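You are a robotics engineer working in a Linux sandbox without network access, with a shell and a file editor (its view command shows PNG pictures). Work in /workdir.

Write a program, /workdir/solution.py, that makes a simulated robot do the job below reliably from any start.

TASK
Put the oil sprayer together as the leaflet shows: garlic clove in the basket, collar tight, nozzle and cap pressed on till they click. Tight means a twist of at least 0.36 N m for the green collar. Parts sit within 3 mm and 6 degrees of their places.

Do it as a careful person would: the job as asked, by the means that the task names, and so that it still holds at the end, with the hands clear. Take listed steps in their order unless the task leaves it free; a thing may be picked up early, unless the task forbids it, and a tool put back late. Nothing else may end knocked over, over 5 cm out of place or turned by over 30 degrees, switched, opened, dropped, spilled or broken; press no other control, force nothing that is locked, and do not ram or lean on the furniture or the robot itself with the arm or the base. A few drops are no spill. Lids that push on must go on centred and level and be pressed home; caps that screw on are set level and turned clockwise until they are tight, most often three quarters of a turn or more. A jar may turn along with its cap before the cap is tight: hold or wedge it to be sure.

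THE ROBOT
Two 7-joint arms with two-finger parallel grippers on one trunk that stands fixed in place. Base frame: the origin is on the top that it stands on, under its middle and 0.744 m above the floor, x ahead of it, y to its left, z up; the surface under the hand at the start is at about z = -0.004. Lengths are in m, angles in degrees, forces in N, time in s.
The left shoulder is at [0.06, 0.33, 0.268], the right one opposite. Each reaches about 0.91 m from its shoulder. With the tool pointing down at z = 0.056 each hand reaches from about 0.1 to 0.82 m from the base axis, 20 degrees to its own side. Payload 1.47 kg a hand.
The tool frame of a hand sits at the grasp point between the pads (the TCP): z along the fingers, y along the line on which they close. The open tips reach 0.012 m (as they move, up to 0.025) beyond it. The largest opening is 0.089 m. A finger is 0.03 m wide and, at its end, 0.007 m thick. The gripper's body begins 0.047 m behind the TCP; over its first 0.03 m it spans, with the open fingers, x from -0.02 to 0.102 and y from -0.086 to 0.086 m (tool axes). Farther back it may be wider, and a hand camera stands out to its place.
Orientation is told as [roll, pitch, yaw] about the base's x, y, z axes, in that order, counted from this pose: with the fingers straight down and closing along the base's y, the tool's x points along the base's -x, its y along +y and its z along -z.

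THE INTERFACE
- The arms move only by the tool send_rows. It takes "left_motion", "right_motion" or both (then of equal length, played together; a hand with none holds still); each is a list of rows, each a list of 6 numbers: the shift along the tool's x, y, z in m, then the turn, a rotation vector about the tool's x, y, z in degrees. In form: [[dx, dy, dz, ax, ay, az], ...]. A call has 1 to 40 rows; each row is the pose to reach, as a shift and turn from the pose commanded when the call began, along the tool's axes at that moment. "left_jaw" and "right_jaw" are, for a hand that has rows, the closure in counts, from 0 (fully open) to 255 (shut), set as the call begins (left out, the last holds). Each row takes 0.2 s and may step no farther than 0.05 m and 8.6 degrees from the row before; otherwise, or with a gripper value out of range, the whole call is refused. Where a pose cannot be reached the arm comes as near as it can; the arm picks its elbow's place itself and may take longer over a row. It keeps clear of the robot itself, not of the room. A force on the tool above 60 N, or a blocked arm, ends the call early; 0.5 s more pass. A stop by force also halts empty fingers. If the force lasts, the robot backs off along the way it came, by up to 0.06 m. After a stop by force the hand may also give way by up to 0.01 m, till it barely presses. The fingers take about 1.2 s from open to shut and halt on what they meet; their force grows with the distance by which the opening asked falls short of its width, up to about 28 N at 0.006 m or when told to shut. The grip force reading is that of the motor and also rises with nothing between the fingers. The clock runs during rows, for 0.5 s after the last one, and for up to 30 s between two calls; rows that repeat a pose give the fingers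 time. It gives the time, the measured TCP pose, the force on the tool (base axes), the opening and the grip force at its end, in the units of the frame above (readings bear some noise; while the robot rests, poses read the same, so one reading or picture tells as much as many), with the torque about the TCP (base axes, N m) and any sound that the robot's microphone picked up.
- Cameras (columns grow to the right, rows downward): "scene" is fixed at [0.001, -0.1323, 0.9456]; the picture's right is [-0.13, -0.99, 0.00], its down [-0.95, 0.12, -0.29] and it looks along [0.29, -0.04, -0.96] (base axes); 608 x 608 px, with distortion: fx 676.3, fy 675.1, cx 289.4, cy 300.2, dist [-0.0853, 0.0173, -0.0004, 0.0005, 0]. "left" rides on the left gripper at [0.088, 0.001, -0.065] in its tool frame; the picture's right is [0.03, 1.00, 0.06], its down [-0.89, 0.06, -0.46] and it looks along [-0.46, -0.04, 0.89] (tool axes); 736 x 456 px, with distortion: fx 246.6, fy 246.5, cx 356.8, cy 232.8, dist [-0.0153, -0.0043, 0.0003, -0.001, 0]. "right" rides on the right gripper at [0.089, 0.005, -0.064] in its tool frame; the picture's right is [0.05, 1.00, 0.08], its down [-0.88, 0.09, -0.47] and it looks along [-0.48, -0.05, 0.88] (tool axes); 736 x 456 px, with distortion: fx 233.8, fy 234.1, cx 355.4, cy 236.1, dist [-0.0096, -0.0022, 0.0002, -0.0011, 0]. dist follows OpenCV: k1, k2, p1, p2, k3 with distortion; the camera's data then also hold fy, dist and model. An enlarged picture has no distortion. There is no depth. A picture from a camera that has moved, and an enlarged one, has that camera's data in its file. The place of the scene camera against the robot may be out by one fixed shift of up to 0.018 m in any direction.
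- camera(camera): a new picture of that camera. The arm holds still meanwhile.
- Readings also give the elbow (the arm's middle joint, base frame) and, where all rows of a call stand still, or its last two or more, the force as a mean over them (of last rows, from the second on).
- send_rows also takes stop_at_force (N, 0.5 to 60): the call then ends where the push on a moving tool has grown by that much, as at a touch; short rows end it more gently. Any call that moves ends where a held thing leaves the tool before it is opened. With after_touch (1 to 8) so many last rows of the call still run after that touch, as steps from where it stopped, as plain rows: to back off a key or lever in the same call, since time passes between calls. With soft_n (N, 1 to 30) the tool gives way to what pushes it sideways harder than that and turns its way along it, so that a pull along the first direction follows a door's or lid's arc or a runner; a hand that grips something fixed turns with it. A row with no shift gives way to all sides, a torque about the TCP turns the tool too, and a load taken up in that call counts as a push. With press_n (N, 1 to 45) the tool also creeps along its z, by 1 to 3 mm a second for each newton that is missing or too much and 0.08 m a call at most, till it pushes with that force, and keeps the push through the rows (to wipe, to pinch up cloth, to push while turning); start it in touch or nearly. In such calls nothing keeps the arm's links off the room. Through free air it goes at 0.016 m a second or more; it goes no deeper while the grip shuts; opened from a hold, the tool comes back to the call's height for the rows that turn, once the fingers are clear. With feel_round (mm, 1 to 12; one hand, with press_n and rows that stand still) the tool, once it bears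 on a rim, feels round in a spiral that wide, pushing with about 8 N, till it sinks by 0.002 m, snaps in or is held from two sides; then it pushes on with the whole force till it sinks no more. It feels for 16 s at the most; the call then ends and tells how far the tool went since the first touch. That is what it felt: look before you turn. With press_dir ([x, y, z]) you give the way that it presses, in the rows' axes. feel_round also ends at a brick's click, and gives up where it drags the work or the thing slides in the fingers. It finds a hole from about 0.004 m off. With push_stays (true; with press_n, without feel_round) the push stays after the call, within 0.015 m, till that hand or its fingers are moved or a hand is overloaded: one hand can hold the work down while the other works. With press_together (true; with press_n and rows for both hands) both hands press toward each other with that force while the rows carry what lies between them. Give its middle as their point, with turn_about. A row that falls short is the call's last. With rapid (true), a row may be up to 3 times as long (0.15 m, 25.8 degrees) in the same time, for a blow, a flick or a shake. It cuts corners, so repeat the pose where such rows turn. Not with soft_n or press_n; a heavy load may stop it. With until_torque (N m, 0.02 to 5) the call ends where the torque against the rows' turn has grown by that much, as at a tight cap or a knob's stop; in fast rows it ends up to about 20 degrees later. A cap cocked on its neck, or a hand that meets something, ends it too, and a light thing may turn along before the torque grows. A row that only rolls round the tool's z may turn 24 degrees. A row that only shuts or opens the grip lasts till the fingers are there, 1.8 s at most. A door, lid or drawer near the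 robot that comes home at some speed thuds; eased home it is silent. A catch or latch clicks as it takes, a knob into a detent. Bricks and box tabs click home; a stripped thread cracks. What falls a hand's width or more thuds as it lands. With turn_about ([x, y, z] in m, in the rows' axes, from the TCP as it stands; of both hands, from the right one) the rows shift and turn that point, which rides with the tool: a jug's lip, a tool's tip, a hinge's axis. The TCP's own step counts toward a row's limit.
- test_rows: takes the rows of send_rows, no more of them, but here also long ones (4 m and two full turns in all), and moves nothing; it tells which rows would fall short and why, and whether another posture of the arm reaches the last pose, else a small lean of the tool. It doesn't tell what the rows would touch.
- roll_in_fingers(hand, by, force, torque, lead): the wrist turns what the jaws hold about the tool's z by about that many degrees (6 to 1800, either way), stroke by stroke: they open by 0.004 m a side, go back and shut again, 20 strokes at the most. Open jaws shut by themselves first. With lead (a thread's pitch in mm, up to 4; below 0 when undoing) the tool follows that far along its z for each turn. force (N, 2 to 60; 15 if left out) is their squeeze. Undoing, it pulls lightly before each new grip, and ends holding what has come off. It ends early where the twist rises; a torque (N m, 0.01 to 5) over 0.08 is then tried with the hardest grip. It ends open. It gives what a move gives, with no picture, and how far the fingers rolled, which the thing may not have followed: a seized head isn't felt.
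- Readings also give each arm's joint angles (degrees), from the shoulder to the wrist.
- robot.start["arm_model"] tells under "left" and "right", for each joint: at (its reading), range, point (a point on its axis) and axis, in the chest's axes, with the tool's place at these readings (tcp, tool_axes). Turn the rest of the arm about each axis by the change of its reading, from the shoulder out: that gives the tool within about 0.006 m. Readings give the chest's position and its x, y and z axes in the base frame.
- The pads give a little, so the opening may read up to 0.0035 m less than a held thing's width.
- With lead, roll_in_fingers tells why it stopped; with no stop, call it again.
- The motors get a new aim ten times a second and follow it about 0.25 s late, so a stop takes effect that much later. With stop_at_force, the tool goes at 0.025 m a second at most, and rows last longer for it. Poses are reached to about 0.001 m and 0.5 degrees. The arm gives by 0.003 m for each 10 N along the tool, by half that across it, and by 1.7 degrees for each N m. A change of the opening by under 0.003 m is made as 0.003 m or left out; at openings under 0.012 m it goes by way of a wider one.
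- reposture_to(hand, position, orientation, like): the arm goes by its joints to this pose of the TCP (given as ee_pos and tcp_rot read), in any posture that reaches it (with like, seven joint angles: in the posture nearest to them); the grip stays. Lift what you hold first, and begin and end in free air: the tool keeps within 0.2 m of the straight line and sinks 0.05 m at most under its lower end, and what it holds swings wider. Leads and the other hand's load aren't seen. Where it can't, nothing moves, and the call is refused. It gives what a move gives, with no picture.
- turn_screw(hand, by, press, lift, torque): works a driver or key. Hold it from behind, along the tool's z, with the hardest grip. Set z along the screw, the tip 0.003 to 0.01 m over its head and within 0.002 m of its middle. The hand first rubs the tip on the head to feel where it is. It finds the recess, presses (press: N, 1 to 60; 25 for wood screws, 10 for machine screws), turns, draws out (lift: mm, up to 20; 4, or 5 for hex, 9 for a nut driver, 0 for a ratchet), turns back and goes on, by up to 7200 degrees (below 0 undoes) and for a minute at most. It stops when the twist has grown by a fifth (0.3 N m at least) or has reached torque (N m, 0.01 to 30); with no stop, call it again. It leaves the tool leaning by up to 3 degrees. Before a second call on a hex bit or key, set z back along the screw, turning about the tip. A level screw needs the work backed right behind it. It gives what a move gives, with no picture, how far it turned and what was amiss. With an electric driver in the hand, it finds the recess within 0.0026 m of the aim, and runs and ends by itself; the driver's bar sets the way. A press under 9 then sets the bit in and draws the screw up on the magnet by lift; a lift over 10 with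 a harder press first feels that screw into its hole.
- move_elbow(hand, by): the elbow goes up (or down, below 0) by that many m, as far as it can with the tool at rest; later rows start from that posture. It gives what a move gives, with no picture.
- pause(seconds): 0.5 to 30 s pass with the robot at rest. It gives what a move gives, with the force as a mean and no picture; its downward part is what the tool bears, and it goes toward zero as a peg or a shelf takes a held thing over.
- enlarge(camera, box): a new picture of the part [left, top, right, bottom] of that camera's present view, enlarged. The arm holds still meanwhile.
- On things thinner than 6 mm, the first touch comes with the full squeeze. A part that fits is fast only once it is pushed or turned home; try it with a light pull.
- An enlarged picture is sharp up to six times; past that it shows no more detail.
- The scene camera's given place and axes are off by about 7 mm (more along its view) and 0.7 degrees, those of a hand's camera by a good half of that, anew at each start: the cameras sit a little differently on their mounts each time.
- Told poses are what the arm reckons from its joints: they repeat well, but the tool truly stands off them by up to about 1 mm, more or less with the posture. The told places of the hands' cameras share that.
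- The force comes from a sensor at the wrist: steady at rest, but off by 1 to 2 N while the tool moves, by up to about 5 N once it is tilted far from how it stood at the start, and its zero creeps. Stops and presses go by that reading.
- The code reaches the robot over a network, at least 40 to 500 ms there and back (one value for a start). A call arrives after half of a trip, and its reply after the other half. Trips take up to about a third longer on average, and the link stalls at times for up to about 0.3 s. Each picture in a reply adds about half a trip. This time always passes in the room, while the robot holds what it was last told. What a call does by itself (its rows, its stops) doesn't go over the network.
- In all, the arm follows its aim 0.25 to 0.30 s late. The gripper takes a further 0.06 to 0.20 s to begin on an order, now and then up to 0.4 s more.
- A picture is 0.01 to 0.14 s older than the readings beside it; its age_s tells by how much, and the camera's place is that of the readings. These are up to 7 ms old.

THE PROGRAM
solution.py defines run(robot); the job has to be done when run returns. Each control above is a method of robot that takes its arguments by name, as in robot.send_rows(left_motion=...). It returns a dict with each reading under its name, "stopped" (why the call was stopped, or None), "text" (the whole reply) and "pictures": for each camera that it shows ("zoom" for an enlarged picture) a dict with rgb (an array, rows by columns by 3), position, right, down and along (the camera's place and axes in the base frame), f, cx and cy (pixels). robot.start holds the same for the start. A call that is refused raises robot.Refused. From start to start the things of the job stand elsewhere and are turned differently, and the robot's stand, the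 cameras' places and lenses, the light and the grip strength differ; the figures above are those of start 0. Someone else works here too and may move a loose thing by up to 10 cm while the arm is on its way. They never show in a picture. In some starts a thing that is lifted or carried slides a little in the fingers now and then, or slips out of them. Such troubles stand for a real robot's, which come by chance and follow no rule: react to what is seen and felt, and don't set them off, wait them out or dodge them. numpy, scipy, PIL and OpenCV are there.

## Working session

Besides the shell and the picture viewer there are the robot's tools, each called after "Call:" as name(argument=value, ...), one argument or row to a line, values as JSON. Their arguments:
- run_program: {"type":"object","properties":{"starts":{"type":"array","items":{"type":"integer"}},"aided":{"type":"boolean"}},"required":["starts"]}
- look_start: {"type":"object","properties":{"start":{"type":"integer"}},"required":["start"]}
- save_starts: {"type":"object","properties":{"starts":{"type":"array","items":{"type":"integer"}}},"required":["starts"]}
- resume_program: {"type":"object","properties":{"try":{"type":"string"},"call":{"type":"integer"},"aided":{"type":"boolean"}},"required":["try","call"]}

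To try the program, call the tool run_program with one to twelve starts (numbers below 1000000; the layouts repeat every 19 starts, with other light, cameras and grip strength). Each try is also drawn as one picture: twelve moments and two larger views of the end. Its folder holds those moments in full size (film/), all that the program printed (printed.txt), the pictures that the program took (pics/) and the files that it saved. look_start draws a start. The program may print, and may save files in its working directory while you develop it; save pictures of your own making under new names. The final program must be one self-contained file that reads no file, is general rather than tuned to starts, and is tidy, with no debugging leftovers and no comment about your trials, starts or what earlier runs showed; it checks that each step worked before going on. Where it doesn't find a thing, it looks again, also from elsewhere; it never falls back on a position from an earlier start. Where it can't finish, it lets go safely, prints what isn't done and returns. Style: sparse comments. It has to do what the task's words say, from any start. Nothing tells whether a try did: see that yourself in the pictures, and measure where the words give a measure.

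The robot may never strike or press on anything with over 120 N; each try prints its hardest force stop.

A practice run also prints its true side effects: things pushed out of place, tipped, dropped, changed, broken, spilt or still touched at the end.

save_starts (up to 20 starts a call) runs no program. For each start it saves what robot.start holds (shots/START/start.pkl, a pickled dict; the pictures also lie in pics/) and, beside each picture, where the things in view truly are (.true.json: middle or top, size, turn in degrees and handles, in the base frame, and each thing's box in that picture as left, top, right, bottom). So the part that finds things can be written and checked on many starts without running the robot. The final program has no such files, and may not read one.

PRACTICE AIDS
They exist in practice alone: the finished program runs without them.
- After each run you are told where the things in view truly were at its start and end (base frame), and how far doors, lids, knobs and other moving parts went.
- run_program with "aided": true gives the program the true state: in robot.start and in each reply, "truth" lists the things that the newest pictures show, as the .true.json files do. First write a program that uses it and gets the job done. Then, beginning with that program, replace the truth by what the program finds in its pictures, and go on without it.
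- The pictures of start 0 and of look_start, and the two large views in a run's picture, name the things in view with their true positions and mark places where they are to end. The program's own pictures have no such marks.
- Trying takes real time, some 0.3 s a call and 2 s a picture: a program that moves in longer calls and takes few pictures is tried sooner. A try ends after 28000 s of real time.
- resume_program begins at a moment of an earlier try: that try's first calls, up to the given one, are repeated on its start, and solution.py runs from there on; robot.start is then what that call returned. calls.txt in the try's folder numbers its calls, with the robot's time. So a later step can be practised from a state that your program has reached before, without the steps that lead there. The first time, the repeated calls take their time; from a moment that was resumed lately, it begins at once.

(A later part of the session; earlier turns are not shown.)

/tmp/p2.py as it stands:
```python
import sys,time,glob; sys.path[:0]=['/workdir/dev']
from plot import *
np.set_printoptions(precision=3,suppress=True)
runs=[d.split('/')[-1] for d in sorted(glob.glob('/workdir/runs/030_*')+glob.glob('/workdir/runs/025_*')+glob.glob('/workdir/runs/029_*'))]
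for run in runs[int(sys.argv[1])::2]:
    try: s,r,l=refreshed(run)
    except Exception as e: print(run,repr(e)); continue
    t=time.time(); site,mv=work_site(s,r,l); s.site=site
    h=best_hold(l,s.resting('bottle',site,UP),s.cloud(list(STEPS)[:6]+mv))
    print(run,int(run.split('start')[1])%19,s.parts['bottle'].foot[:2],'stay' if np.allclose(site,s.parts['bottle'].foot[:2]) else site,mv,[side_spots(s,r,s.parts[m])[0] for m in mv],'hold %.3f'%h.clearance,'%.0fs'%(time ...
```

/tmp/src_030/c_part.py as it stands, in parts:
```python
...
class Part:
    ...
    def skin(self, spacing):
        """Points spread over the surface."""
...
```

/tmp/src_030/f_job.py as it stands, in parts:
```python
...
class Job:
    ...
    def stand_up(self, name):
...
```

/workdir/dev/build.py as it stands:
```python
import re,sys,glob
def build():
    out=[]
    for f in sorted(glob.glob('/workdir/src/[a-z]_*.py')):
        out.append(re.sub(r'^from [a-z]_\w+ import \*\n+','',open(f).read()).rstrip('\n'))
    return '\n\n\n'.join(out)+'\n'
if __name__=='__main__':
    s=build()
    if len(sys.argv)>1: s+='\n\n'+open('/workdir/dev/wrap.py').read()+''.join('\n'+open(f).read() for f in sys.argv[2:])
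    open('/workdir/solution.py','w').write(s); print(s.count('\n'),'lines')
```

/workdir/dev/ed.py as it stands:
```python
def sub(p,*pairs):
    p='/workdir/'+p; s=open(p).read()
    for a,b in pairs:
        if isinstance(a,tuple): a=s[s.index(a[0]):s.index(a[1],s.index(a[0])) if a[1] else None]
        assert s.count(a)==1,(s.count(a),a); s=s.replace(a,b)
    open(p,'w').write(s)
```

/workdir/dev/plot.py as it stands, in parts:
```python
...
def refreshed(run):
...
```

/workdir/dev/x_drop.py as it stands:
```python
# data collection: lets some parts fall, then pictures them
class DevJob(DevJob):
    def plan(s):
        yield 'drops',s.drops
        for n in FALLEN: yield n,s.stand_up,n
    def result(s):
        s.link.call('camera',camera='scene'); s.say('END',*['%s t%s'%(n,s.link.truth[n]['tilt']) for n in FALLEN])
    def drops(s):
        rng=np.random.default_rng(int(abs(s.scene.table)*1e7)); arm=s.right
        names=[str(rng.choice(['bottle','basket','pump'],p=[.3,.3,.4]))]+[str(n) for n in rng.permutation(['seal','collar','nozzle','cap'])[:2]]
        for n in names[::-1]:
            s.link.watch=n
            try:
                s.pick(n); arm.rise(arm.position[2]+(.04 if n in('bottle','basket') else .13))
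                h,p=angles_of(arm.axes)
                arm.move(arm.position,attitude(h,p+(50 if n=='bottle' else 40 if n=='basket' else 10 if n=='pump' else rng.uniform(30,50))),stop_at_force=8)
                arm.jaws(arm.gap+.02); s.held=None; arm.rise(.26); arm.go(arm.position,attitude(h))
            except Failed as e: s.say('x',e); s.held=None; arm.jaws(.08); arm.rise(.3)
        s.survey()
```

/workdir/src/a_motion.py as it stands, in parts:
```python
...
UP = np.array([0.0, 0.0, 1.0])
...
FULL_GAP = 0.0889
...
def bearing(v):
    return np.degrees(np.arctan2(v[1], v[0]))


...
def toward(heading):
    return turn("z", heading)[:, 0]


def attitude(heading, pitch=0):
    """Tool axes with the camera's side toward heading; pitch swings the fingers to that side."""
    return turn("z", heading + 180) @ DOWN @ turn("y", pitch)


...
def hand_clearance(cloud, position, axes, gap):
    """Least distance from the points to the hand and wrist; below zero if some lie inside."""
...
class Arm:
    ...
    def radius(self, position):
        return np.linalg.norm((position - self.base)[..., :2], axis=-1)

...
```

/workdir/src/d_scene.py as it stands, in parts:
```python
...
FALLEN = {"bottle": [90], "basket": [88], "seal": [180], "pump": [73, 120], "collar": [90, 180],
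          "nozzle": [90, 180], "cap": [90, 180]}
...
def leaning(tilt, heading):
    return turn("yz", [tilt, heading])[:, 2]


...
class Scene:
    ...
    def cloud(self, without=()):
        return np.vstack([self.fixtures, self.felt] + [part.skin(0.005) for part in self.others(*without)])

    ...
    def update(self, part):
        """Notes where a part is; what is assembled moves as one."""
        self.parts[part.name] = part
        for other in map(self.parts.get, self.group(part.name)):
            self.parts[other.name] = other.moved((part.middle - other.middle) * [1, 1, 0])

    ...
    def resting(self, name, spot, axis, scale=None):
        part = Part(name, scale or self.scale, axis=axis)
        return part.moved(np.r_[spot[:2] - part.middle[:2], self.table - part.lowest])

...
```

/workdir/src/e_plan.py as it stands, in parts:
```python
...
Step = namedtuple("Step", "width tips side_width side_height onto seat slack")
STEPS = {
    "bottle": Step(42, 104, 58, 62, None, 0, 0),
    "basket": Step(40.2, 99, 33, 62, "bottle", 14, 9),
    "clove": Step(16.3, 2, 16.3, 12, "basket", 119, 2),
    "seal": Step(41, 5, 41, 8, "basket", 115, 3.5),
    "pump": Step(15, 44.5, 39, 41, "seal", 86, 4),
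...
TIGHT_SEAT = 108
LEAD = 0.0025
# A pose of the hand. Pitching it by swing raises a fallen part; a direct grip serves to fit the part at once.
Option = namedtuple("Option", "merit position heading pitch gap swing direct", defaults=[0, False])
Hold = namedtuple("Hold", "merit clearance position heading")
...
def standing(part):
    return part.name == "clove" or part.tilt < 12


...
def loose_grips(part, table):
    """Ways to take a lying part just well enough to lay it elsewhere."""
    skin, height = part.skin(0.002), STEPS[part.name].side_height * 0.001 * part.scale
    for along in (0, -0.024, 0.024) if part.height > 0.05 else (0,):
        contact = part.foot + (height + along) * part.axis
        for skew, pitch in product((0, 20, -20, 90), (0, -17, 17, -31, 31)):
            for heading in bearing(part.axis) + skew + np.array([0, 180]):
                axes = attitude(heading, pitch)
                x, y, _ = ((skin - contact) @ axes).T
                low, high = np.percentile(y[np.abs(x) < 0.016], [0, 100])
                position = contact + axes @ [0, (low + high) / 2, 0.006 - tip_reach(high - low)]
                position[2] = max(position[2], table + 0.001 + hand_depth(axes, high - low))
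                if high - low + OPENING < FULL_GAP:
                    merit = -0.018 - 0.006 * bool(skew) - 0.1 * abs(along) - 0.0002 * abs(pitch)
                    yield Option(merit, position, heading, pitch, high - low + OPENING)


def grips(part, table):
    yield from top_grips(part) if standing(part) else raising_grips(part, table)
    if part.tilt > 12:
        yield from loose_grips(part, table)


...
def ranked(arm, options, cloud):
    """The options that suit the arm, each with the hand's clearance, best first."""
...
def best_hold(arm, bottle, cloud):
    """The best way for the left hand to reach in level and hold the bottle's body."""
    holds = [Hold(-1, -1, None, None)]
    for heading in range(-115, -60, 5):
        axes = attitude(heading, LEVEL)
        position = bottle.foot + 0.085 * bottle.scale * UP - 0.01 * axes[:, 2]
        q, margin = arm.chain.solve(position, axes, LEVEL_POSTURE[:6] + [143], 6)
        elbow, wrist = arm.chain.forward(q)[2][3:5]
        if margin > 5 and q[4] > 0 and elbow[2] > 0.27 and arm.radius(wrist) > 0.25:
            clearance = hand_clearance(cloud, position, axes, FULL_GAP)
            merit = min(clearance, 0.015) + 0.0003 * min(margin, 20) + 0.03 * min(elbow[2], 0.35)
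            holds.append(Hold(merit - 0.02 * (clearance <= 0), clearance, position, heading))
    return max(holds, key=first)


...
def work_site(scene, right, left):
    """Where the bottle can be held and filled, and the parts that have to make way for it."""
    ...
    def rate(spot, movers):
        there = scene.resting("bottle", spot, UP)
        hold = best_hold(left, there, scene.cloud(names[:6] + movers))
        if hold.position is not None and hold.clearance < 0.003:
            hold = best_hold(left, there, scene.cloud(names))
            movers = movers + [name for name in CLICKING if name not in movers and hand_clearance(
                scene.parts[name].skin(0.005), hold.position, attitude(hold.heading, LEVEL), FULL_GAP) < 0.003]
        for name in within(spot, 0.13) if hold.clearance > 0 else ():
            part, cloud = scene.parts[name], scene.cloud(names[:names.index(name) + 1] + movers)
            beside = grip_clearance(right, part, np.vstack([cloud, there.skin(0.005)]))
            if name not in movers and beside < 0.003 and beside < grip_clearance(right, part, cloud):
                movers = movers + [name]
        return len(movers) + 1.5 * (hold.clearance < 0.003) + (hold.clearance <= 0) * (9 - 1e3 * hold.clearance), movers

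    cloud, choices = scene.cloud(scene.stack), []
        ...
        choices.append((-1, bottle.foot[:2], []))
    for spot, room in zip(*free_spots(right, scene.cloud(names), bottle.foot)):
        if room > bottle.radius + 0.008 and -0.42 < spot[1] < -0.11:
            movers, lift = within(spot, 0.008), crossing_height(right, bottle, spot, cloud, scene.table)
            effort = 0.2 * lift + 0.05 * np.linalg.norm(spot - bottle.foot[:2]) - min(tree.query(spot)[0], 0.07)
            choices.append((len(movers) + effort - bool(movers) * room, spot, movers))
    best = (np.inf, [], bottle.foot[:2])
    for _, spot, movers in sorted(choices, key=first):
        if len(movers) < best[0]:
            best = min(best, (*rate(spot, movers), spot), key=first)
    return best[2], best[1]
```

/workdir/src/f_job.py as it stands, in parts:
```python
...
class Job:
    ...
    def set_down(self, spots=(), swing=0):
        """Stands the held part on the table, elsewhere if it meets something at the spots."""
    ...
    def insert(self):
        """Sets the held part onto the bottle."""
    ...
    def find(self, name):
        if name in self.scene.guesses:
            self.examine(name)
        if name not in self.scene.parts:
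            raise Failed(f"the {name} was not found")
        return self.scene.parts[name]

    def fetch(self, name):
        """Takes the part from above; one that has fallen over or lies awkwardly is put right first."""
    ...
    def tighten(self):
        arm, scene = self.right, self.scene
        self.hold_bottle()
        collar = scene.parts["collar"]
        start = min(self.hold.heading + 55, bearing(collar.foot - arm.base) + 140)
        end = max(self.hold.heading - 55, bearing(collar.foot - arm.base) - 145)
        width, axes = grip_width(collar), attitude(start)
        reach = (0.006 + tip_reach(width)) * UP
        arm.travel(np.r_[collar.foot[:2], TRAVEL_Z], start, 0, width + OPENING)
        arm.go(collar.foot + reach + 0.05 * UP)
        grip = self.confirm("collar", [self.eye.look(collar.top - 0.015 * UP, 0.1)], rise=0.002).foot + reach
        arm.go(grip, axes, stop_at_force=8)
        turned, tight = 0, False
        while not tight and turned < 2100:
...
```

View /tmp/a.png

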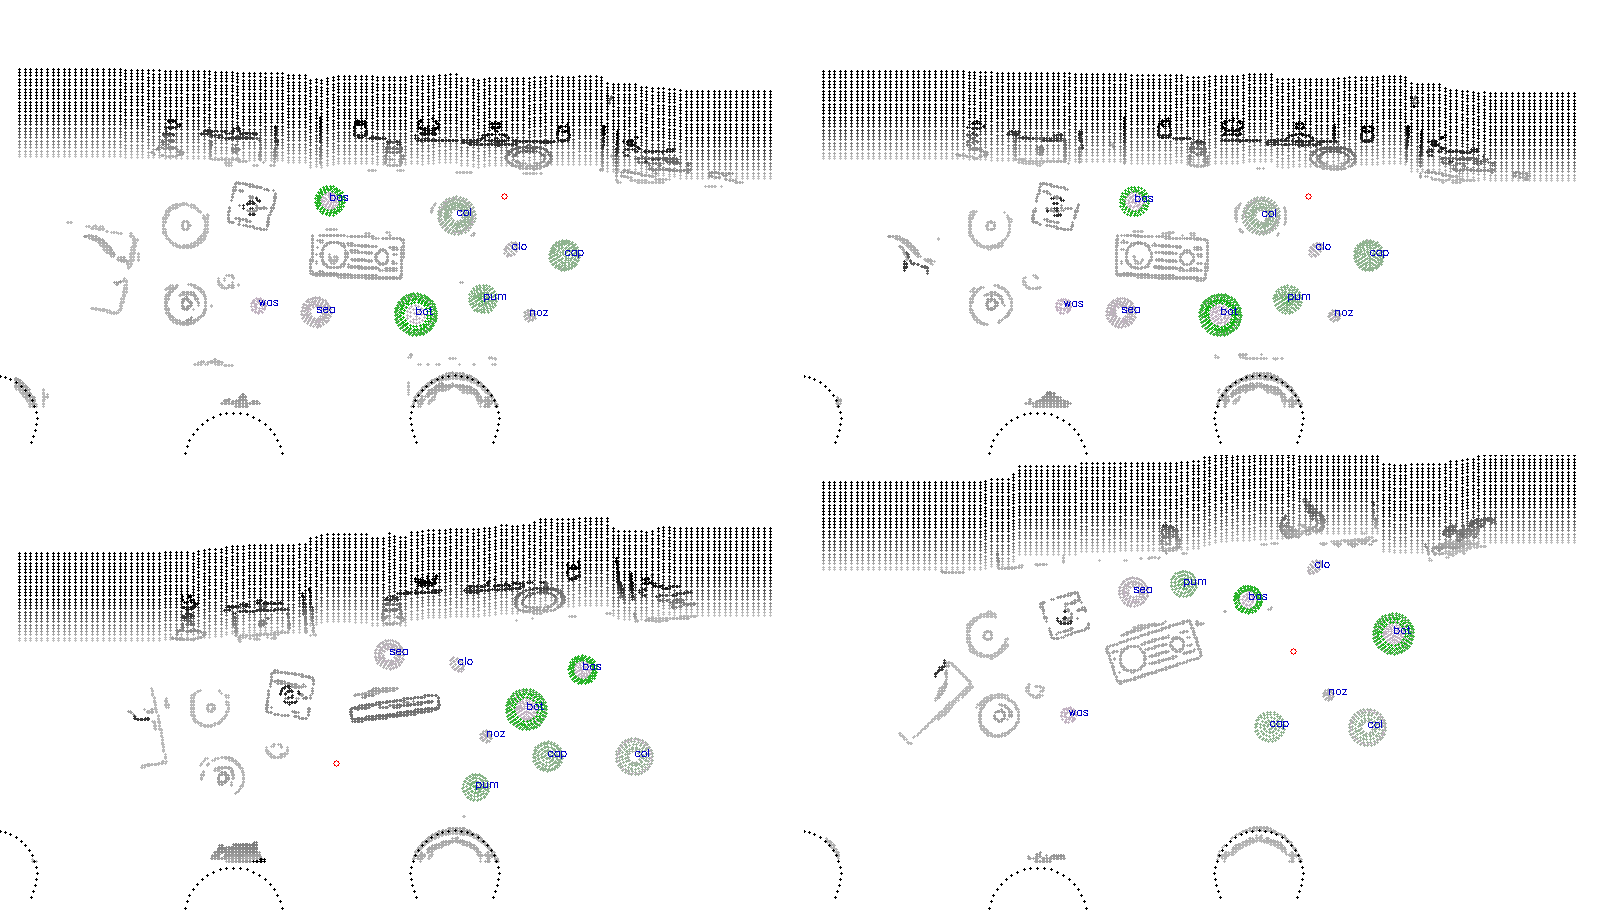

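```bash
cd /workdir && python - <<'E'
import sys; sys.path.insert(0,'dev')
from ed import sub
sub('src/e_plan.py',
('''            clearance = hand_clearance(cloud, position, axes, FULL_GAP)
''','''            clearance = min(hand_clearance(cloud, position, axes, FULL_GAP),
                            hand_clearance(cloud, bottle.top + 0.015 * UP, attitude(heading + STROKE / 2), 0.066))
'''),
('LEAD = 0.0025\n','LEAD = 0.0025\nSTROKE = 110\n'),
('''        return len(movers) + 1.5 * (hold.clearance < 0.003) + (hold.clearance <= 0) * (9 - 1e3 * hold.clearance), movers
''','''        return len(movers) + 250 * max(0.011 - hold.clearance, 0) + 9 * (hold.clearance <= 0), movers
'''),
('hold.position is not None and hold.clearance < 0.003','hold.position is not None and hold.clearance < 0.005'),
('LEVEL), FULL_GAP) < 0.003]','LEVEL), FULL_GAP) < 0.005]'),
('''        if len(movers) < best[0]:''','''        if len(movers) + 0.5 < best[0]:'''))
sub('src/f_job.py',('self.hold.heading + 55','self.hold.heading + STROKE / 2'),('self.hold.heading - 55','self.hold.heading - STROKE / 2'))
E
export OMP_NUM_THREADS=1 OPENBLAS_NUM_THREADS=1; (python /tmp/p2.py 0 > /tmp/o0 2>&1 & python /tmp/p2.py 1 > /tmp/o1 2>&1; wait); cat /tmp/o0 /tmp/o1 | sort -k2 -n | grep -v "stay.*hold 0.0[12]"
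cat > /tmp/a.py <<'E'
import sys; sys.path[:0]=['/workdir/dev']
from plot import *
for run in ('030_start70','025_start45'):
    s,r,l=refreshed(run); c=s.cloud(list(STEPS)); t=cKDTree(c[:,:2])
    print('     '+' '.join('%8.2f'%y for y in np.arange(-.08,-.5,-.04)))
    for x in np.arange(.4,.15,-.04):
        o='%.2f '%x
        for y in np.arange(-.08,-.5,-.04):
            h=best_hold(l,s.resting('bottle',np.array([x,y]),UP),c); o+='%8s '%('-' if t.query([x,y])[0]<.036 else '.' if h.position is None else '%.0f/%d'%(h.clearance*1e3,-h.heading))
        print(o)
E
python /tmp/a.py
```

```text
025_start38 0 [ 0.2467 -0.008 ] [ 0.28 -0.4 ] [] [] hold 0.025 5s
029_start54 FileNotFoundError(2, 'No such file or directory')
029_start57 0 [ 0.2469 -0.0081] [ 0.28 -0.4 ] [] [] hold 0.025 6s
030_start76 0 [ 0.2462 -0.0086] [ 0.28 -0.12] [] [] hold 0.019 2s
029_start61 4 [ 0.2137 -0.193 ] [ 0.22 -0.14] [] [] hold 0.025 4s
025_start5 5 [ 0.216  -0.2904] [ 0.26 -0.2 ] [] [] hold 0.024 1s
029_start62 5 [ 0.2161 -0.291 ] [ 0.26 -0.2 ] [] [] hold 0.012 1s
030_start81 5 [ 0.2164 -0.2908] [ 0.26 -0.2 ] [] [] hold 0.012 1s
025_start45 7 [ 0.2965 -0.432 ] [ 0.24 -0.18] [] [] hold 0.002 8s
025_start46 8 [ 0.3812 -0.4867] [ 0.2  -0.12] [] [] hold 0.015 1s
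025_start47 9 [ 0.3283 -0.4122] [ 0.2  -0.14] [] [] hold 0.025 4s
029_start51 13 [ 0.21   -0.2748] [ 0.18 -0.12] ['seal'] [array([ 0.18, -0.54])] hold 0.012 2s
030_start70 13 [ 0.2105 -0.274 ] [ 0.2  -0.14] ['seal'] [array([ 0.18, -0.54])] hold 0.012 6s
029_start56 18 [ 0.4039 -0.5221] [ 0.4 -0.4] [] [] hold 0.016 1s
030_start75 18 [ 0.4044 -0.5222] [ 0.38 -0.38] [] [] hold 0.016 1s
        -0.08    -0.12    -0.16    -0.20    -0.24    -0.28    -0.32    -0.36    -0.40    -0.44    -0.48
0.40        -        -        -        -        -        -        -        -        -        -        - 
0.36        -    -7/70        -        -        -        -        -        -     5/75     7/70     8/65 
0.32        -        -        -        -        -        -        -        -     7/70     5/75     8/70 
0.28     1/80        -        -        -        -        -        -        -    13/70    15/70    16/75 
0.24        -        -        -        -        -        -        -        -    16/80    15/85     2/80 
0.20        -     1/90    15/80     8/80     6/85    20/85    20/95     1/95    -2/85    -1/90    -2/85 
0.16    1/100     6/95     4/90     4/90        -        -        -        -        -    -6/90    -6/90 
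        -0.08    -0.12    -0.16    -0.20    -0.24    -0.28    -0.32    -0.36    -0.40    -0.44    -0.48
0.40        -        -        -        -        -        -        -        -        -        -        - 
0.36        -        -   -15/80   -19/80        -   -24/80   -26/80   -29/80   -51/75   -42/65   -20/65 
0.32        -        -        -        -        -        -        -   -22/65   -33/70   -14/70    -4/70 
0.28        -        -        -        -        -        -        -    -2/70     1/70    14/70    13/75 
0.24        -        -    -0/70     2/75     3/75     3/80    11/80    14/80    15/80    13/85     2/80 
0.20        -     2/85     2/85     3/80     3/90     3/85    12/90    -0/90    -2/85    -1/90    -2/85 
0.16   -1/100    -1/95     0/95     2/95    -1/90    -6/85        -        -    -3/95    -6/90    -6/90 
```

```bash
cd /workdir && sed -i 's/return len(movers) + 250 \* max(0.011 - hold.clearance, 0) + 9 \* (hold.clearance <= 0), movers/return len(movers) + (max(0.012 - hold.clearance, 0) \/ 0.005) ** 2 + 9 * (hold.clearance <= 0), movers/' src/e_plan.py && cat > /tmp/mc.py <<'E'
import sys,time,glob,collections; sys.path[:0]=['/workdir/dev']
from plot import *
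rng=np.random.default_rng(int(sys.argv[1])); res=collections.defaultdict(collections.Counter); t0=time.time()
for st in range(70+int(sys.argv[1]),82,2):
    s,r,l=refreshed('030_start%d'%st); site,mv=work_site(s,r,l); N=list(STEPS); s.update(s.resting('bottle',site,UP))
    for i,n in enumerate(N):
        cloud=s.cloud(N[1:i]+[n]); tree=cKDTree(cloud[:,:2]); k=0
        while k<4:
            tilt=90 if n=='clove' else rng.choice(FALLEN[n]); p=s.resting(n,s.parts[n].middle+rng.uniform(0,.12)*toward(rng.uniform(0,360)),leaning(tilt,rng.uniform(0,360)))
            if tree.query(p.skin(.005)[:,:2])[0].min()<.002 or r.radius(p.middle)<.09: continue
            k+=1; c,g=next(ranked(r,grips(p,s.table),cloud),(0,None))
            kind='none' if g is None else 'blocked' if c<=0 else 'direct' if g.direct else 'swing' if g.swing else 'loose'
            res[n,tilt][kind]+=1
            if kind in('none','blocked'): print(st,n,tilt,kind,p.middle.round(3),'r%.3f lean %.0f c%.4f'%(r.radius(p.middle),bearing(p.axis),c))
for k,v in res.items(): print(k,dict(v))
print(time.time()-t0)
E
export OMP_NUM_THREADS=1 OPENBLAS_NUM_THREADS=1; (python /tmp/mc.py 0 > /tmp/o0 2>&1 & python /tmp/mc.py 1 > /tmp/o1 2>&1; wait); cat /tmp/o0 /tmp/o1 | sed 's/np.int64//'
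```

```text
70 seal 180 blocked [ 0.158 -0.173 -0.004] r0.185 lean -14 c-0.0098
70 seal 180 blocked [ 0.111 -0.114 -0.004] r0.222 lean -31 c-0.0056
70 seal 180 blocked [ 0.138 -0.13  -0.004] r0.214 lean 59 c-0.0083
76 seal 180 blocked [ 0.282 -0.239  0.002] r0.240 lean 169 c-0.0045
76 nozzle 180 blocked [0.439 0.082 0.005] r0.560 lean 76 c-0.0003
80 nozzle 180 blocked [ 0.301 -0.238  0.009] r0.258 lean 51 c-0.0026
('bottle', (90)) {'loose': 12, 'swing': 12}
('basket', (88)) {'loose': 10, 'swing': 14}
('clove', 90) {'direct': 21, 'loose': 3}
('seal', (180)) {'blocked': 4, 'loose': 20}
('pump', (73)) {'loose': 9, 'swing': 6}
('pump', (120)) {'swing': 4, 'loose': 5}
('collar', (180)) {'swing': 12}
('collar', (90)) {'loose': 7, 'swing': 5}
('nozzle', (180)) {'swing': 13, 'blocked': 2}
('nozzle', (90)) {'swing': 5, 'loose': 4}
('cap', (180)) {'swing': 13}
('cap', (90)) {'loose': 3, 'swing': 8}
22.142191886901855
71 basket 88 blocked [ 0.394 -0.132  0.016] r0.388 lean 92 c-0.0111
71 clove 90 blocked [ 0.394 -0.414  0.006] r0.345 lean -17 c-0.0227
79 clove 90 blocked [ 0.233 -0.203  0.003] r0.215 lean 169 c-0.0009
79 seal 180 blocked [ 0.224 -0.294  0.001] r0.167 lean -115 c-0.0021
81 bottle 90 blocked [ 0.163 -0.271  0.025] r0.119 lean 143 c-0.0002
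81 clove 90 blocked [ 0.384 -0.175  0.003] r0.359 lean -164 c-0.0061
('bottle', (90)) {'loose': 10, 'swing': 13, 'blocked': 1}
('basket', (88)) {'blocked': 1, 'swing': 12, 'loose': 11}
('clove', 90) {'direct': 17, 'blocked': 3, 'loose': 4}
('seal', (180)) {'loose': 20, 'blocked': 1, 'swing': 3}
('pump', (120)) {'loose': 6, 'swing': 9}
('pump', (73)) {'swing': 5, 'loose': 4}
('collar', (90)) {'loose': 9, 'swing': 4}
('collar', (180)) {'swing': 11}
('nozzle', (90)) {'loose': 3, 'swing': 11}
('nozzle', (180)) {'swing': 10}
('cap', (180)) {'swing': 15}
('cap', (90)) {'swing': 7, 'loose': 2}
15.922554731369019
```

```bash
cd /workdir && python - <<'E'
import sys; sys.path.insert(0,'dev')
from ed import sub
sub('src/e_plan.py',('Step(41, 5, 41, 8,','Step(41, 5, 41, 7.3,'),('product((0, 20, -20, 90),','product((0, 20, -20, 45, -45, 90),'),('0.006 * bool(skew)','0.006 * bool(skew) - 0.0001 * (abs(skew) % 90)'),
("                    merit = -0.018 - 0.006 * bool(skew) - 0.0001 * (abs(skew) % 90) - 0.1 * abs(along) - 0.0002 * abs(pitch)\n","                    merit = -0.018 - 0.006 * bool(skew) - 0.1 * abs(along) - 0.0001 * (abs(skew) % 90 + 2 * abs(pitch))\n"))
sub('dev/x_drop.py',("    def result(s):","""    def stand_up(s,n):
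        if not standing(s.find(n)): s.fetch(n); s.set_down()
    def result(s):"""),("class DevJob(DevJob):","TRIES=3\nclass DevJob(DevJob):"))
E
export OMP_NUM_THREADS=1 OPENBLAS_NUM_THREADS=1; (python /tmp/mc.py 0 > /tmp/o0 2>&1 & python /tmp/mc.py 1 > /tmp/o1 2>&1; wait); cat /tmp/o0 /tmp/o1 | sed 's/np.int64//' | grep -E "seal|blocked"; python dev/build.py dev dev/x_drop.py
```

```text
70 seal 180 blocked [ 0.158 -0.173 -0.004] r0.185 lean -14 c-0.0049
70 seal 180 blocked [ 0.111 -0.114 -0.004] r0.222 lean -31 c-0.0032
70 seal 180 blocked [ 0.138 -0.13  -0.004] r0.214 lean 59 c-0.0041
76 seal 180 blocked [ 0.282 -0.239  0.002] r0.240 lean 169 c-0.0004
76 nozzle 180 blocked [0.439 0.082 0.005] r0.560 lean 76 c-0.0003
80 nozzle 180 blocked [ 0.301 -0.238  0.009] r0.258 lean 51 c-0.0026
('seal', (180)) {'blocked': 4, 'swing': 20}
('nozzle', (180)) {'swing': 13, 'blocked': 2}
71 basket 88 blocked [ 0.394 -0.132  0.016] r0.388 lean 92 c-0.0111
79 clove 90 blocked [ 0.233 -0.203  0.003] r0.215 lean 169 c-0.0009
79 seal 180 blocked [ 0.224 -0.294  0.001] r0.167 lean -115 c-0.0002
81 bottle 90 blocked [ 0.163 -0.271  0.025] r0.119 lean 143 c-0.0002
81 clove 90 blocked [ 0.384 -0.175  0.003] r0.359 lean -164 c-0.0061
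('bottle', (90)) {'loose': 10, 'swing': 13, 'blocked': 1}
('basket', (88)) {'blocked': 1, 'swing': 12, 'loose': 11}
('clove', 90) {'direct': 17, 'loose': 5, 'blocked': 2}
('seal', (180)) {'swing': 20, 'loose': 3, 'blocked': 1}
1784 lines
```

Call:
run_program(
  starts=[51,52,54,56,57,59,61,62,63],
  aided=true,
)

```text
start 51: the program ran to its end; ended at 797 s after 380 calls; force stops 0; side effects: none; picture: runs/031_start51/film.png
truly, at the start (base frame, m): garlic oil bottle middle [0.21, -0.275, 0.052], turned 2.0 degrees; infuser basket middle [0.372, -0.152, 0.047], turned 156.0 degrees; peeled garlic clove middle [0.303, -0.41, -0.001], turned 133.0 degrees; blue seal middle [0.213, -0.133, -0.003], turned -64.0 degrees; white pump middle [0.232, -0.371, 0.028], turned 8.0 degrees; green collar middle [0.351, -0.333, 0.008], turned -100.0 degrees; green nozzle middle [0.209, -0.438, 0.0], turned 78.0 degrees; steel cap middle [0.295, -0.487, 0.012], turned -55.0 degrees; pasta press leaflet middle [0.523, 0.125, 0.119], turned -92.0 degrees; threaded spindle middle [0.365, -0.04, 0.049], turned 78.0 degrees; spindle holder middle [0.365, -0.04, 0.007], turned -102.0 degrees; red hand grip middle [0.338, 0.054, -0.001], turned -114.0 degrees; black thumb nut middle [0.26, -0.008, 0.0], turned 80.0 degrees; bronze press head middle [0.226, 0.053, 0.006], turned 88.0 degrees; pump holder middle [0.293, -0.191, 0.003], turned -92.0 degrees; bronze washer middle [0.223, -0.05, -0.006], turned -97.0 degrees
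truly, at the end (base frame, m): garlic oil bottle middle [0.21, -0.275, 0.052], turned 2.0 degrees; infuser basket middle [0.372, -0.152, 0.047], turned 156.0 degrees; peeled garlic clove middle [0.303, -0.41, -0.001], turned 133.0 degrees; blue seal middle [0.191, -0.509, -0.003], turned -78.0 degrees; white pump middle [0.219, -0.64, 0.028], turned -126.0 degrees; green collar middle [0.351, -0.333, 0.008], turned -100.0 degrees; green nozzle middle [0.26, -0.561, 0.0], turned 73.0 degrees; steel cap middle [0.295, -0.487, 0.012], turned -55.0 degrees; oil sprayer leaflet middle [0.507, -0.341, 0.119], turned -91.0 degrees; gas ring leaflet middle [0.484, -0.764, 0.119], turned -92.0 degrees; white piston middle [0.171, 0.388, 0.006], turned -65.0 degrees; fettuccine die middle [0.161, 0.314, -0.001], turned -53.0 degrees; pasta press stand middle [0.282, 0.202, 0.031], turned -103.0 degrees; pump holder middle [0.293, -0.191, 0.003], turned -92.0 degrees

start 52: the program ran to its end; ended at 522 s after 240 calls; force stops 0; side effects: none; picture: runs/031_start52/film.png
truly, at the start (base frame, m): garlic oil bottle middle [0.245, -0.177, 0.057], turned -150.0 degrees; infuser basket middle [0.388, -0.252, 0.052], turned -16.0 degrees; peeled garlic clove middle [0.356, -0.473, 0.004], turned 178.0 degrees; blue seal middle [0.385, -0.315, 0.003], turned -56.0 degrees; white pump middle [0.234, -0.073, 0.033], turned -39.0 degrees; green collar middle [0.286, -0.352, 0.013], turned -94.0 degrees; green nozzle middle [0.226, -0.367, 0.006], turned -156.0 degrees; steel cap middle [0.202, -0.444, 0.017], turned -106.0 degrees; threaded spindle middle [0.373, 0.003, 0.052], turned 103.0 degrees; oil sprayer leaflet middle [0.526, -0.3, 0.129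], turned -96.0 degrees; gas ring leaflet middle [0.47, -0.773, 0.129], turned -91.0 degrees; black thumb nut middle [0.297, -0.017, 0.006], turned 108.0 degrees; spindle holder middle [0.373, 0.003, 0.012], turned -77.0 degrees; pump holder middle [0.336, -0.144, 0.008], turned -97.0 degrees; bronze washer middle [0.245, 0.013, -0.001], turned -95.0 degrees; bronze press head middle [0.287, 0.084, 0.011], turned 92.0 degrees
truly, at the end (base frame, m): garlic oil bottle middle [0.176, -0.121, 0.057], turned -108.0 degrees; infuser basket middle [0.388, -0.252, 0.052], turned -16.0 degrees; peeled garlic clove middle [0.356, -0.473, 0.004], turned 178.0 degrees; blue seal middle [0.27, -0.55, 0.003], turned -59.0 degrees; white pump middle [0.234, -0.073, 0.033], turned -39.0 degrees; green collar middle [0.285, -0.352, 0.013], turned -94.0 degrees; green nozzle middle [0.292, -0.427, 0.005], turned 154.0 degrees; steel cap middle [0.202, -0.444, 0.017], turned -106.0 degrees; gas ring leaflet middle [0.47, -0.773, 0.129], turned -91.0 degrees; white piston middle [0.286, 0.449, 0.012], turned -150.0 degrees; fettuccine die middle [0.319, 0.345, 0.005], turned -96.0 degrees; oil sprayer leaflet middle [0.526, -0.3, 0.129], turned -96.0 degrees; pasta press stand middle [0.326, 0.223, 0.039], turned -91.0 degrees

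start 54: the program ran to its end; ended at 605 s after 275 calls; force stops 0; side effects: none; picture: runs/031_start54/film.png
truly, at the start (base frame, m): garlic oil bottle middle [0.271, -0.215, 0.059], turned -105.0 degrees; infuser basket middle [0.263, -0.125, 0.054], turned 88.0 degrees; peeled garlic clove middle [0.453, -0.258, 0.006], turned -60.0 degrees; blue seal middle [0.323, -0.328, 0.005], turned -111.0 degrees; white pump middle [0.434, -0.143, 0.035], turned 71.0 degrees; green collar middle [0.303, -0.419, 0.015], turned -102.0 degrees; green nozzle middle [0.332, -0.487, 0.008], turned -164.0 degrees; steel cap middle [0.383, -0.463, 0.019], turned 88.0 degrees; threaded spindle middle [0.398, -0.048, 0.059], turned 89.0 degrees; pasta press leaflet middle [0.566, 0.128, 0.132], turned -94.0 degrees; spindle holder middle [0.398, -0.048, 0.015], turned -91.0 degrees; red hand grip middle [0.401, 0.045, 0.006], turned -106.0 degrees; black thumb nut middle [0.33, -0.014, 0.008], turned 92.0 degrees; pump holder middle [0.363, -0.176, 0.028], turned -66.0 degrees; bronze press head middle [0.292, 0.044, 0.014], turned 89.0 degrees; oil sprayer leaflet middle [0.577, -0.315, 0.132], turned -92.0 degrees
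truly, at the end (base frame, m): garlic oil bottle middle [0.271, -0.215, 0.059], turned -105.0 degrees; infuser basket middle [0.319, -0.38, 0.054], turned 122.0 degrees; peeled garlic clove middle [0.453, -0.258, 0.006], turned -60.0 degrees; blue seal middle [0.382, -0.278, 0.005], turned -76.0 degrees; white pump middle [0.434, -0.143, 0.035], turned 71.0 degrees; green collar middle [0.397, -0.491, 0.026], turned -112.0 degrees; green nozzle middle [0.332, -0.487, 0.008], turned -164.0 degrees; steel cap middle [0.446, -0.51, 0.019], turned 48.0 degrees; white piston middle [0.324, 0.429, 0.015], turned -126.0 degrees; fettuccine die middle [0.306, 0.334, 0.008], turned -133.0 degrees; oil sprayer leaflet middle [0.577, -0.315, 0.132], turned -92.0 degrees; gas ring leaflet middle [0.572, -0.766, 0.132], turned -91.0 degrees; pasta press stand middle [0.332, 0.173, 0.037], turned -91.0 degrees; pump holder middle [0.363, -0.176, 0.028], turned -66.0 degrees

start 56: the program ran to its end; ended at 1029 s after 415 calls; force stops 0; side effects: none; picture: runs/031_start56/film.png
truly, at the start (base frame, m): garlic oil bottle middle [0.404, -0.522, 0.057], turned -87.0 degrees; infuser basket middle [0.452, -0.314, 0.052], turned -39.0 degrees; peeled garlic clove middle [0.499, -0.41, 0.005], turned 120.0 degrees; blue seal middle [0.463, -0.151, 0.004], turned 73.0 degrees; white pump middle [0.475, -0.223, 0.034], turned 97.0 degrees; green collar middle [0.27, -0.485, 0.014], turned 130.0 degrees; green nozzle middle [0.317, -0.429, 0.007], turned 77.0 degrees; steel cap middle [0.271, -0.346, 0.018], turned -90.0 degrees; threaded spindle middle [0.43, -0.053, 0.053], turned 109.0 degrees; spindle holder middle [0.43, -0.053, 0.013],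 turned -71.0 degrees; black thumb nut middle [0.324, -0.013, 0.007], turned 73.0 degrees; red hand grip middle [0.401, 0.057, 0.006], turned -62.0 degrees; bronze press head middle [0.287, 0.04, 0.012], turned 96.0 degrees; pasta press leaflet middle [0.569, 0.158, 0.123], turned -84.0 degrees; bronze washer middle [0.287, -0.058, 0.001], turned -74.0 degrees; pump holder middle [0.378, -0.18, 0.009], turned -71.0 degrees
truly, at the end (base frame, m): garlic oil bottle middle [0.3, -0.599, 0.057], turned -146.0 degrees; infuser basket middle [0.452, -0.314, 0.052], turned -39.0 degrees; peeled garlic clove middle [0.499, -0.41, 0.005], turned 120.0 degrees; blue seal middle [0.485, -0.119, 0.004], turned 94.0 degrees; white pump middle [0.475, -0.223, 0.034], turned 97.0 degrees; green collar middle [0.27, -0.485, 0.014], turned 130.0 degrees; green nozzle middle [0.2, -0.119, 0.007], turned -59.0 degrees; steel cap middle [0.271, -0.346, 0.018], turned -90.0 degrees; white piston middle [0.234, 0.396, 0.013], turned -44.0 degrees; fettuccine die middle [0.282, 0.335, 0.006], turned -43.0 degrees; pasta press stand middle [0.333, 0.162, 0.042], turned -46.0 degrees; oil sprayer leaflet middle [0.619, -0.289, 0.123], turned -84.0 degrees; gas ring leaflet middle [0.648, -0.742, 0.123], turned -75.0 degrees

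start 57: the program ran to its end; ended at 452 s after 193 calls; force stops 0; side effects: none; picture: runs/031_start57/film.png
truly, at the start (base frame, m): garlic oil bottle middle [0.246, -0.009, 0.055], turned 112.0 degrees; infuser basket middle [0.225, -0.135, 0.049], turned 9.0 degrees; peeled garlic clove middle [0.364, -0.38, 0.003], turned -146.0 degrees; blue seal middle [0.25, -0.31, 0.001], turned -92.0 degrees; white pump middle [0.308, -0.199, 0.031], turned -4.0 degrees; green collar middle [0.332, -0.261, 0.012], turned 171.0 degrees; green nozzle middle [0.44, 0.006, 0.004], turned 148.0 degrees; steel cap middle [0.2, -0.405, 0.015], turned -159.0 degrees; threaded spindle middle [0.403, 0.063, 0.054], turned 116.0 degrees; spindle holder middle [0.403, 0.063, 0.011], turned -64.0 degrees; pasta press leaflet middle [0.569, 0.204, 0.12], turned -89.0 degrees; pump holder middle [0.372, -0.103, 0.007], turned -113.0 degrees; black thumb nut middle [0.326, 0.05, 0.005], turned 100.0 degrees; oil sprayer leaflet middle [0.54, -0.242, 0.12], turned -95.0 degrees; red hand grip middle [0.378, 0.15, 0.003], turned -95.0 degrees; bronze press head middle [0.269, 0.141, 0.01], turned 96.0 degrees
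truly, at the end (base frame, m): garlic oil bottle middle [0.246, -0.009, 0.055], turned 112.0 degrees; infuser basket middle [0.243, -0.109, 0.049], turned 9.0 degrees; peeled garlic clove middle [0.364, -0.38, 0.003], turned -146.0 degrees; blue seal middle [0.319, -0.335, 0.001], turned 126.0 degrees; white pump middle [0.308, -0.199, 0.031], turned -4.0 degrees; green collar middle [0.332, -0.261, 0.012], turned 171.0 degrees; green nozzle middle [0.44, 0.006, 0.004], turned 148.0 degrees; steel cap middle [0.2, -0.52, 0.015], turned -29.0 degrees; gas ring leaflet middle [0.48, -0.672, 0.12], turned -96.0 degrees; fettuccine die middle [0.288, 0.433, 0.003], turned -101.0 degrees; pasta press stand middle [0.337, 0.285, 0.037], turned -95.0 degrees; white piston middle [0.32, 0.551, 0.011], turned -72.0 degrees; oil sprayer leaflet middle [0.54, -0.242, 0.12], turned -95.0 degrees; pasta press leaflet middle [0.569, 0.204, 0.12], turned -89.0 degrees

start 59: the program ran to its end; ended at 373 s after 158 calls; force stops 0; side effects: spray seal was dropped, not set down; picture: runs/031_start59/film.png
truly, at the start (base frame, m): garlic oil bottle middle [0.274, -0.29, 0.054], turned -97.0 degrees; infuser basket middle [0.425, -0.178, 0.049], turned 86.0 degrees; peeled garlic clove middle [0.336, -0.257, 0.004], turned 153.0 degrees; blue seal middle [0.289, -0.107, 0.002], turned -108.0 degrees; white pump middle [0.427, -0.4, 0.031], turned 11.0 degrees; green collar middle [0.428, -0.307, 0.013], turned 107.0 degrees; green nozzle middle [0.287, -0.176, 0.005], turned -38.0 degrees; steel cap middle [0.31, -0.344, 0.016], turned -18.0 degrees; threaded spindle middle [0.382, -0.022, 0.057], turned 110.0 degrees; spindle holder middle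 [0.382, -0.022, 0.013], turned -70.0 degrees; pasta press leaflet middle [0.567, 0.179, 0.121], turned -87.0 degrees; oil sprayer leaflet middle [0.577, -0.236, 0.121], turned -83.0 degrees; red hand grip middle [0.386, 0.097, 0.004], turned -128.0 degrees; black thumb nut middle [0.316, -0.044, 0.006], turned 69.0 degrees; pump holder middle [0.366, -0.155, 0.008], turned -87.0 degrees; gas ring leaflet middle [0.608, -0.71, 0.121], turned -87.0 degrees
truly, at the end (base frame, m): garlic oil bottle middle [0.274, -0.29, 0.054], turned -97.0 degrees; infuser basket middle [0.425, -0.178, 0.049], turned 86.0 degrees; peeled garlic clove middle [0.336, -0.257, 0.004], turned 153.0 degrees; blue seal middle [0.333, -0.076, 0.002], turned -61.0 degrees; white pump middle [0.4, -0.421, 0.031], turned 0.0 degrees; green collar middle [0.446, -0.272, 0.013], turned 108.0 degrees; green nozzle middle [0.287, -0.176, 0.005], turned -38.0 degrees; steel cap middle [0.31, -0.344, 0.016], turned -18.0 degrees; white piston middle [0.283, 0.432, 0.013], turned -107.0 degrees; fettuccine die middle [0.224, 0.328, 0.005], turned -86.0 degrees; pasta press stand middle [0.309, 0.212, 0.036], turned -87.0 degrees; gas ring leaflet middle [0.608, -0.71, 0.121], turned -87.0 degrees; pasta press leaflet middle [0.567, 0.179, 0.121], turned -87.0 degrees; oil sprayer leaflet middle [0.577, -0.236, 0.121], turned -83.0 degrees

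start 61: the program ran to its end; ended at 703 s after 290 calls; force stops 0; side effects: none; picture: runs/031_start61/film.png
truly, at the start (base frame, m): garlic oil bottle middle [0.213, -0.194, 0.06], turned 109.0 degrees; infuser basket middle [0.409, -0.057, 0.054], turned 155.0 degrees; peeled garlic clove middle [0.27, -0.069, 0.007], turned 5.0 degrees; blue seal middle [0.317, -0.396, 0.005], turned -129.0 degrees; white pump middle [0.397, -0.185, 0.036], turned 45.0 degrees; green collar middle [0.188, -0.261, 0.016], turned 32.0 degrees; green nozzle middle [0.319, -0.317, 0.008], turned -168.0 degrees; steel cap middle [0.334, -0.245, 0.02], turned 94.0 degrees; oil sprayer leaflet middle [0.55, -0.194, 0.136], turned -95.0 degrees; pump holder middle [0.345, -0.052, 0.011], turned -95.0 degrees; threaded spindle middle [0.396, 0.109, 0.058], turned 98.0 degrees; spindle holder middle [0.396, 0.109, 0.015], turned -82.0 degrees; black thumb nut middle [0.327, 0.091, 0.009], turned 102.0 degrees; gas ring leaflet middle [0.497, -0.639, 0.136], turned -92.0 degrees; bronze washer middle [0.274, 0.085, 0.002], turned -111.0 degrees; bronze press head middle [0.315, 0.181, 0.014], turned 59.0 degrees
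truly, at the end (base frame, m): garlic oil bottle middle [0.244, -0.171, 0.06], turned 120.0 degrees; infuser basket middle [0.409, -0.057, 0.054], turned 155.0 degrees; peeled garlic clove middle [0.27, -0.069, 0.007], turned 5.0 degrees; blue seal middle [0.299, -0.501, 0.005], turned -6.0 degrees; white pump middle [0.397, -0.185, 0.036], turned 45.0 degrees; green collar middle [0.24, -0.652, 0.016], turned -96.0 degrees; green nozzle middle [0.319, -0.317, 0.008], turned -168.0 degrees; steel cap middle [0.334, -0.245, 0.02], turned 94.0 degrees; gas ring leaflet middle [0.498, -0.639, 0.136], turned -92.0 degrees; pasta press stand middle [0.335, 0.32, 0.04], turned -95.0 degrees; fettuccine die middle [0.262, 0.436, 0.008], turned -124.0 degrees; white piston middle [0.314, 0.548, 0.013], turned -63.0 degrees; pasta press leaflet middle [0.586, 0.254, 0.136], turned -95.0 degrees; bronze press head middle [0.315, 0.181, 0.014], turned 59.0 degrees; red hand grip middle [0.409, 0.199, 0.006], turned -118.0 degrees; threaded spindle middle [0.396, 0.109, 0.058], turned 98.0 degrees

start 62: the program ran to its end; ended at 461 s after 204 calls; force stops 0; side effects: none; picture: runs/031_start62/film.png
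truly, at the start (base frame, m): garlic oil bottle middle [0.216, -0.291, 0.056], turned -94.0 degrees; infuser basket middle [0.332, -0.26, 0.05], turned -130.0 degrees; peeled garlic clove middle [0.409, -0.164, 0.002], turned 38.0 degrees; blue seal middle [0.229, -0.142, 0.0], turned -98.0 degrees; white pump middle [0.412, -0.35, 0.031], turned -139.0 degrees; green collar middle [0.237, -0.4, 0.011], turned 127.0 degrees; green nozzle middle [0.26, -0.483, 0.003], turned -104.0 degrees; steel cap middle [0.318, -0.355, 0.015], turned -8.0 degrees; threaded spindle middle [0.33, 0.01, 0.047], turned 101.0 degrees; spindle holder middle [0.33, 0.01, 0.009], turned -79.0 degrees; gas ring leaflet middle [0.596, -0.685, 0.133], turned -84.0 degrees; black thumb nut middle [0.267, 0.01, 0.003], turned 96.0 degrees; pump holder middle [0.333, -0.132, 0.006], turned -91.0 degrees; bronze washer middle [0.235, -0.045, -0.003], turned -58.0 degrees; red hand grip middle [0.313, 0.095, 0.002], turned -84.0 degrees; bronze press head middle [0.223, 0.086, 0.008], turned 96.0 degrees
truly, at the end (base frame, m):

start 63: the program ran to its end; ended at 494 s after 194 calls; force stops 0; side effects: spray seal was dropped, not set down; picture: runs/031_start63/film.png
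truly, at the start (base frame, m): garlic oil bottle middle [0.206, -0.14, 0.05], turned 159.0 degrees; infuser basket middle [0.395, -0.058, 0.045], turned -47.0 degrees; peeled garlic clove middle [0.287, -0.217, -0.001], turned 54.0 degrees; blue seal middle [0.242, 0.0, -0.003], turned -109.0 degrees; white pump middle [0.229, -0.251, 0.027], turned -98.0 degrees; green collar middle [0.314, -0.381, 0.007], turned 97.0 degrees; green nozzle middle [0.35, -0.319, 0.0], turned -61.0 degrees; steel cap middle [0.2, -0.341, 0.011], turned 99.0 degrees; oil sprayer leaflet middle [0.528, -0.237, 0.13], turned -95.0 degrees; threaded spindle middle [0.39, 0.034, 0.043], turned 65.0 degrees; pump holder middle [0.324, -0.093, 0.003], turned -95.0 degrees; spindle holder middle [0.39, 0.034, 0.006], turned -115.0 degrees; gas ring leaflet middle [0.46, -0.706, 0.13], turned -98.0 degrees; black thumb nut middle [0.318, 0.073, 0.0], turned 79.0 degrees; red hand grip middle [0.372, 0.146, -0.002], turned -80.0 degrees; pasta press leaflet middle [0.568, 0.211, 0.13], turned -95.0 degrees
truly, at the end (base frame, m): garlic oil bottle middle [0.206, -0.14, 0.05], turned 159.0 degrees; infuser basket middle [0.421, -0.103, 0.01], turned 171.0 degrees; peeled garlic clove middle [0.287, -0.217, -0.001], turned 54.0 degrees; blue seal middle [0.225, -0.012, -0.003], turned -11.0 degrees; white pump middle [0.229, -0.251, 0.027], turned -98.0 degrees; green collar middle [0.314, -0.381, 0.007], turned 97.0 degrees; green nozzle middle [0.35, -0.319, 0.0], turned -61.0 degrees; steel cap middle [0.161, -0.288, 0.011], turned 59.0 degrees; gas ring leaflet middle [0.46, -0.706, 0.13], turned -98.0 degrees; fettuccine die middle [0.294, 0.448, 0.0], turned -138.0 degrees; pasta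 press stand middle [0.318, 0.279, 0.036], turned -95.0 degrees; white piston middle [0.278, 0.515, 0.007], turned -87.0 degrees; pasta press leaflet middle [0.568, 0.211, 0.13], turned -95.0 degrees; oil sprayer leaflet middle [0.536, -0.238, 0.13], turned -95.0 degrees
```

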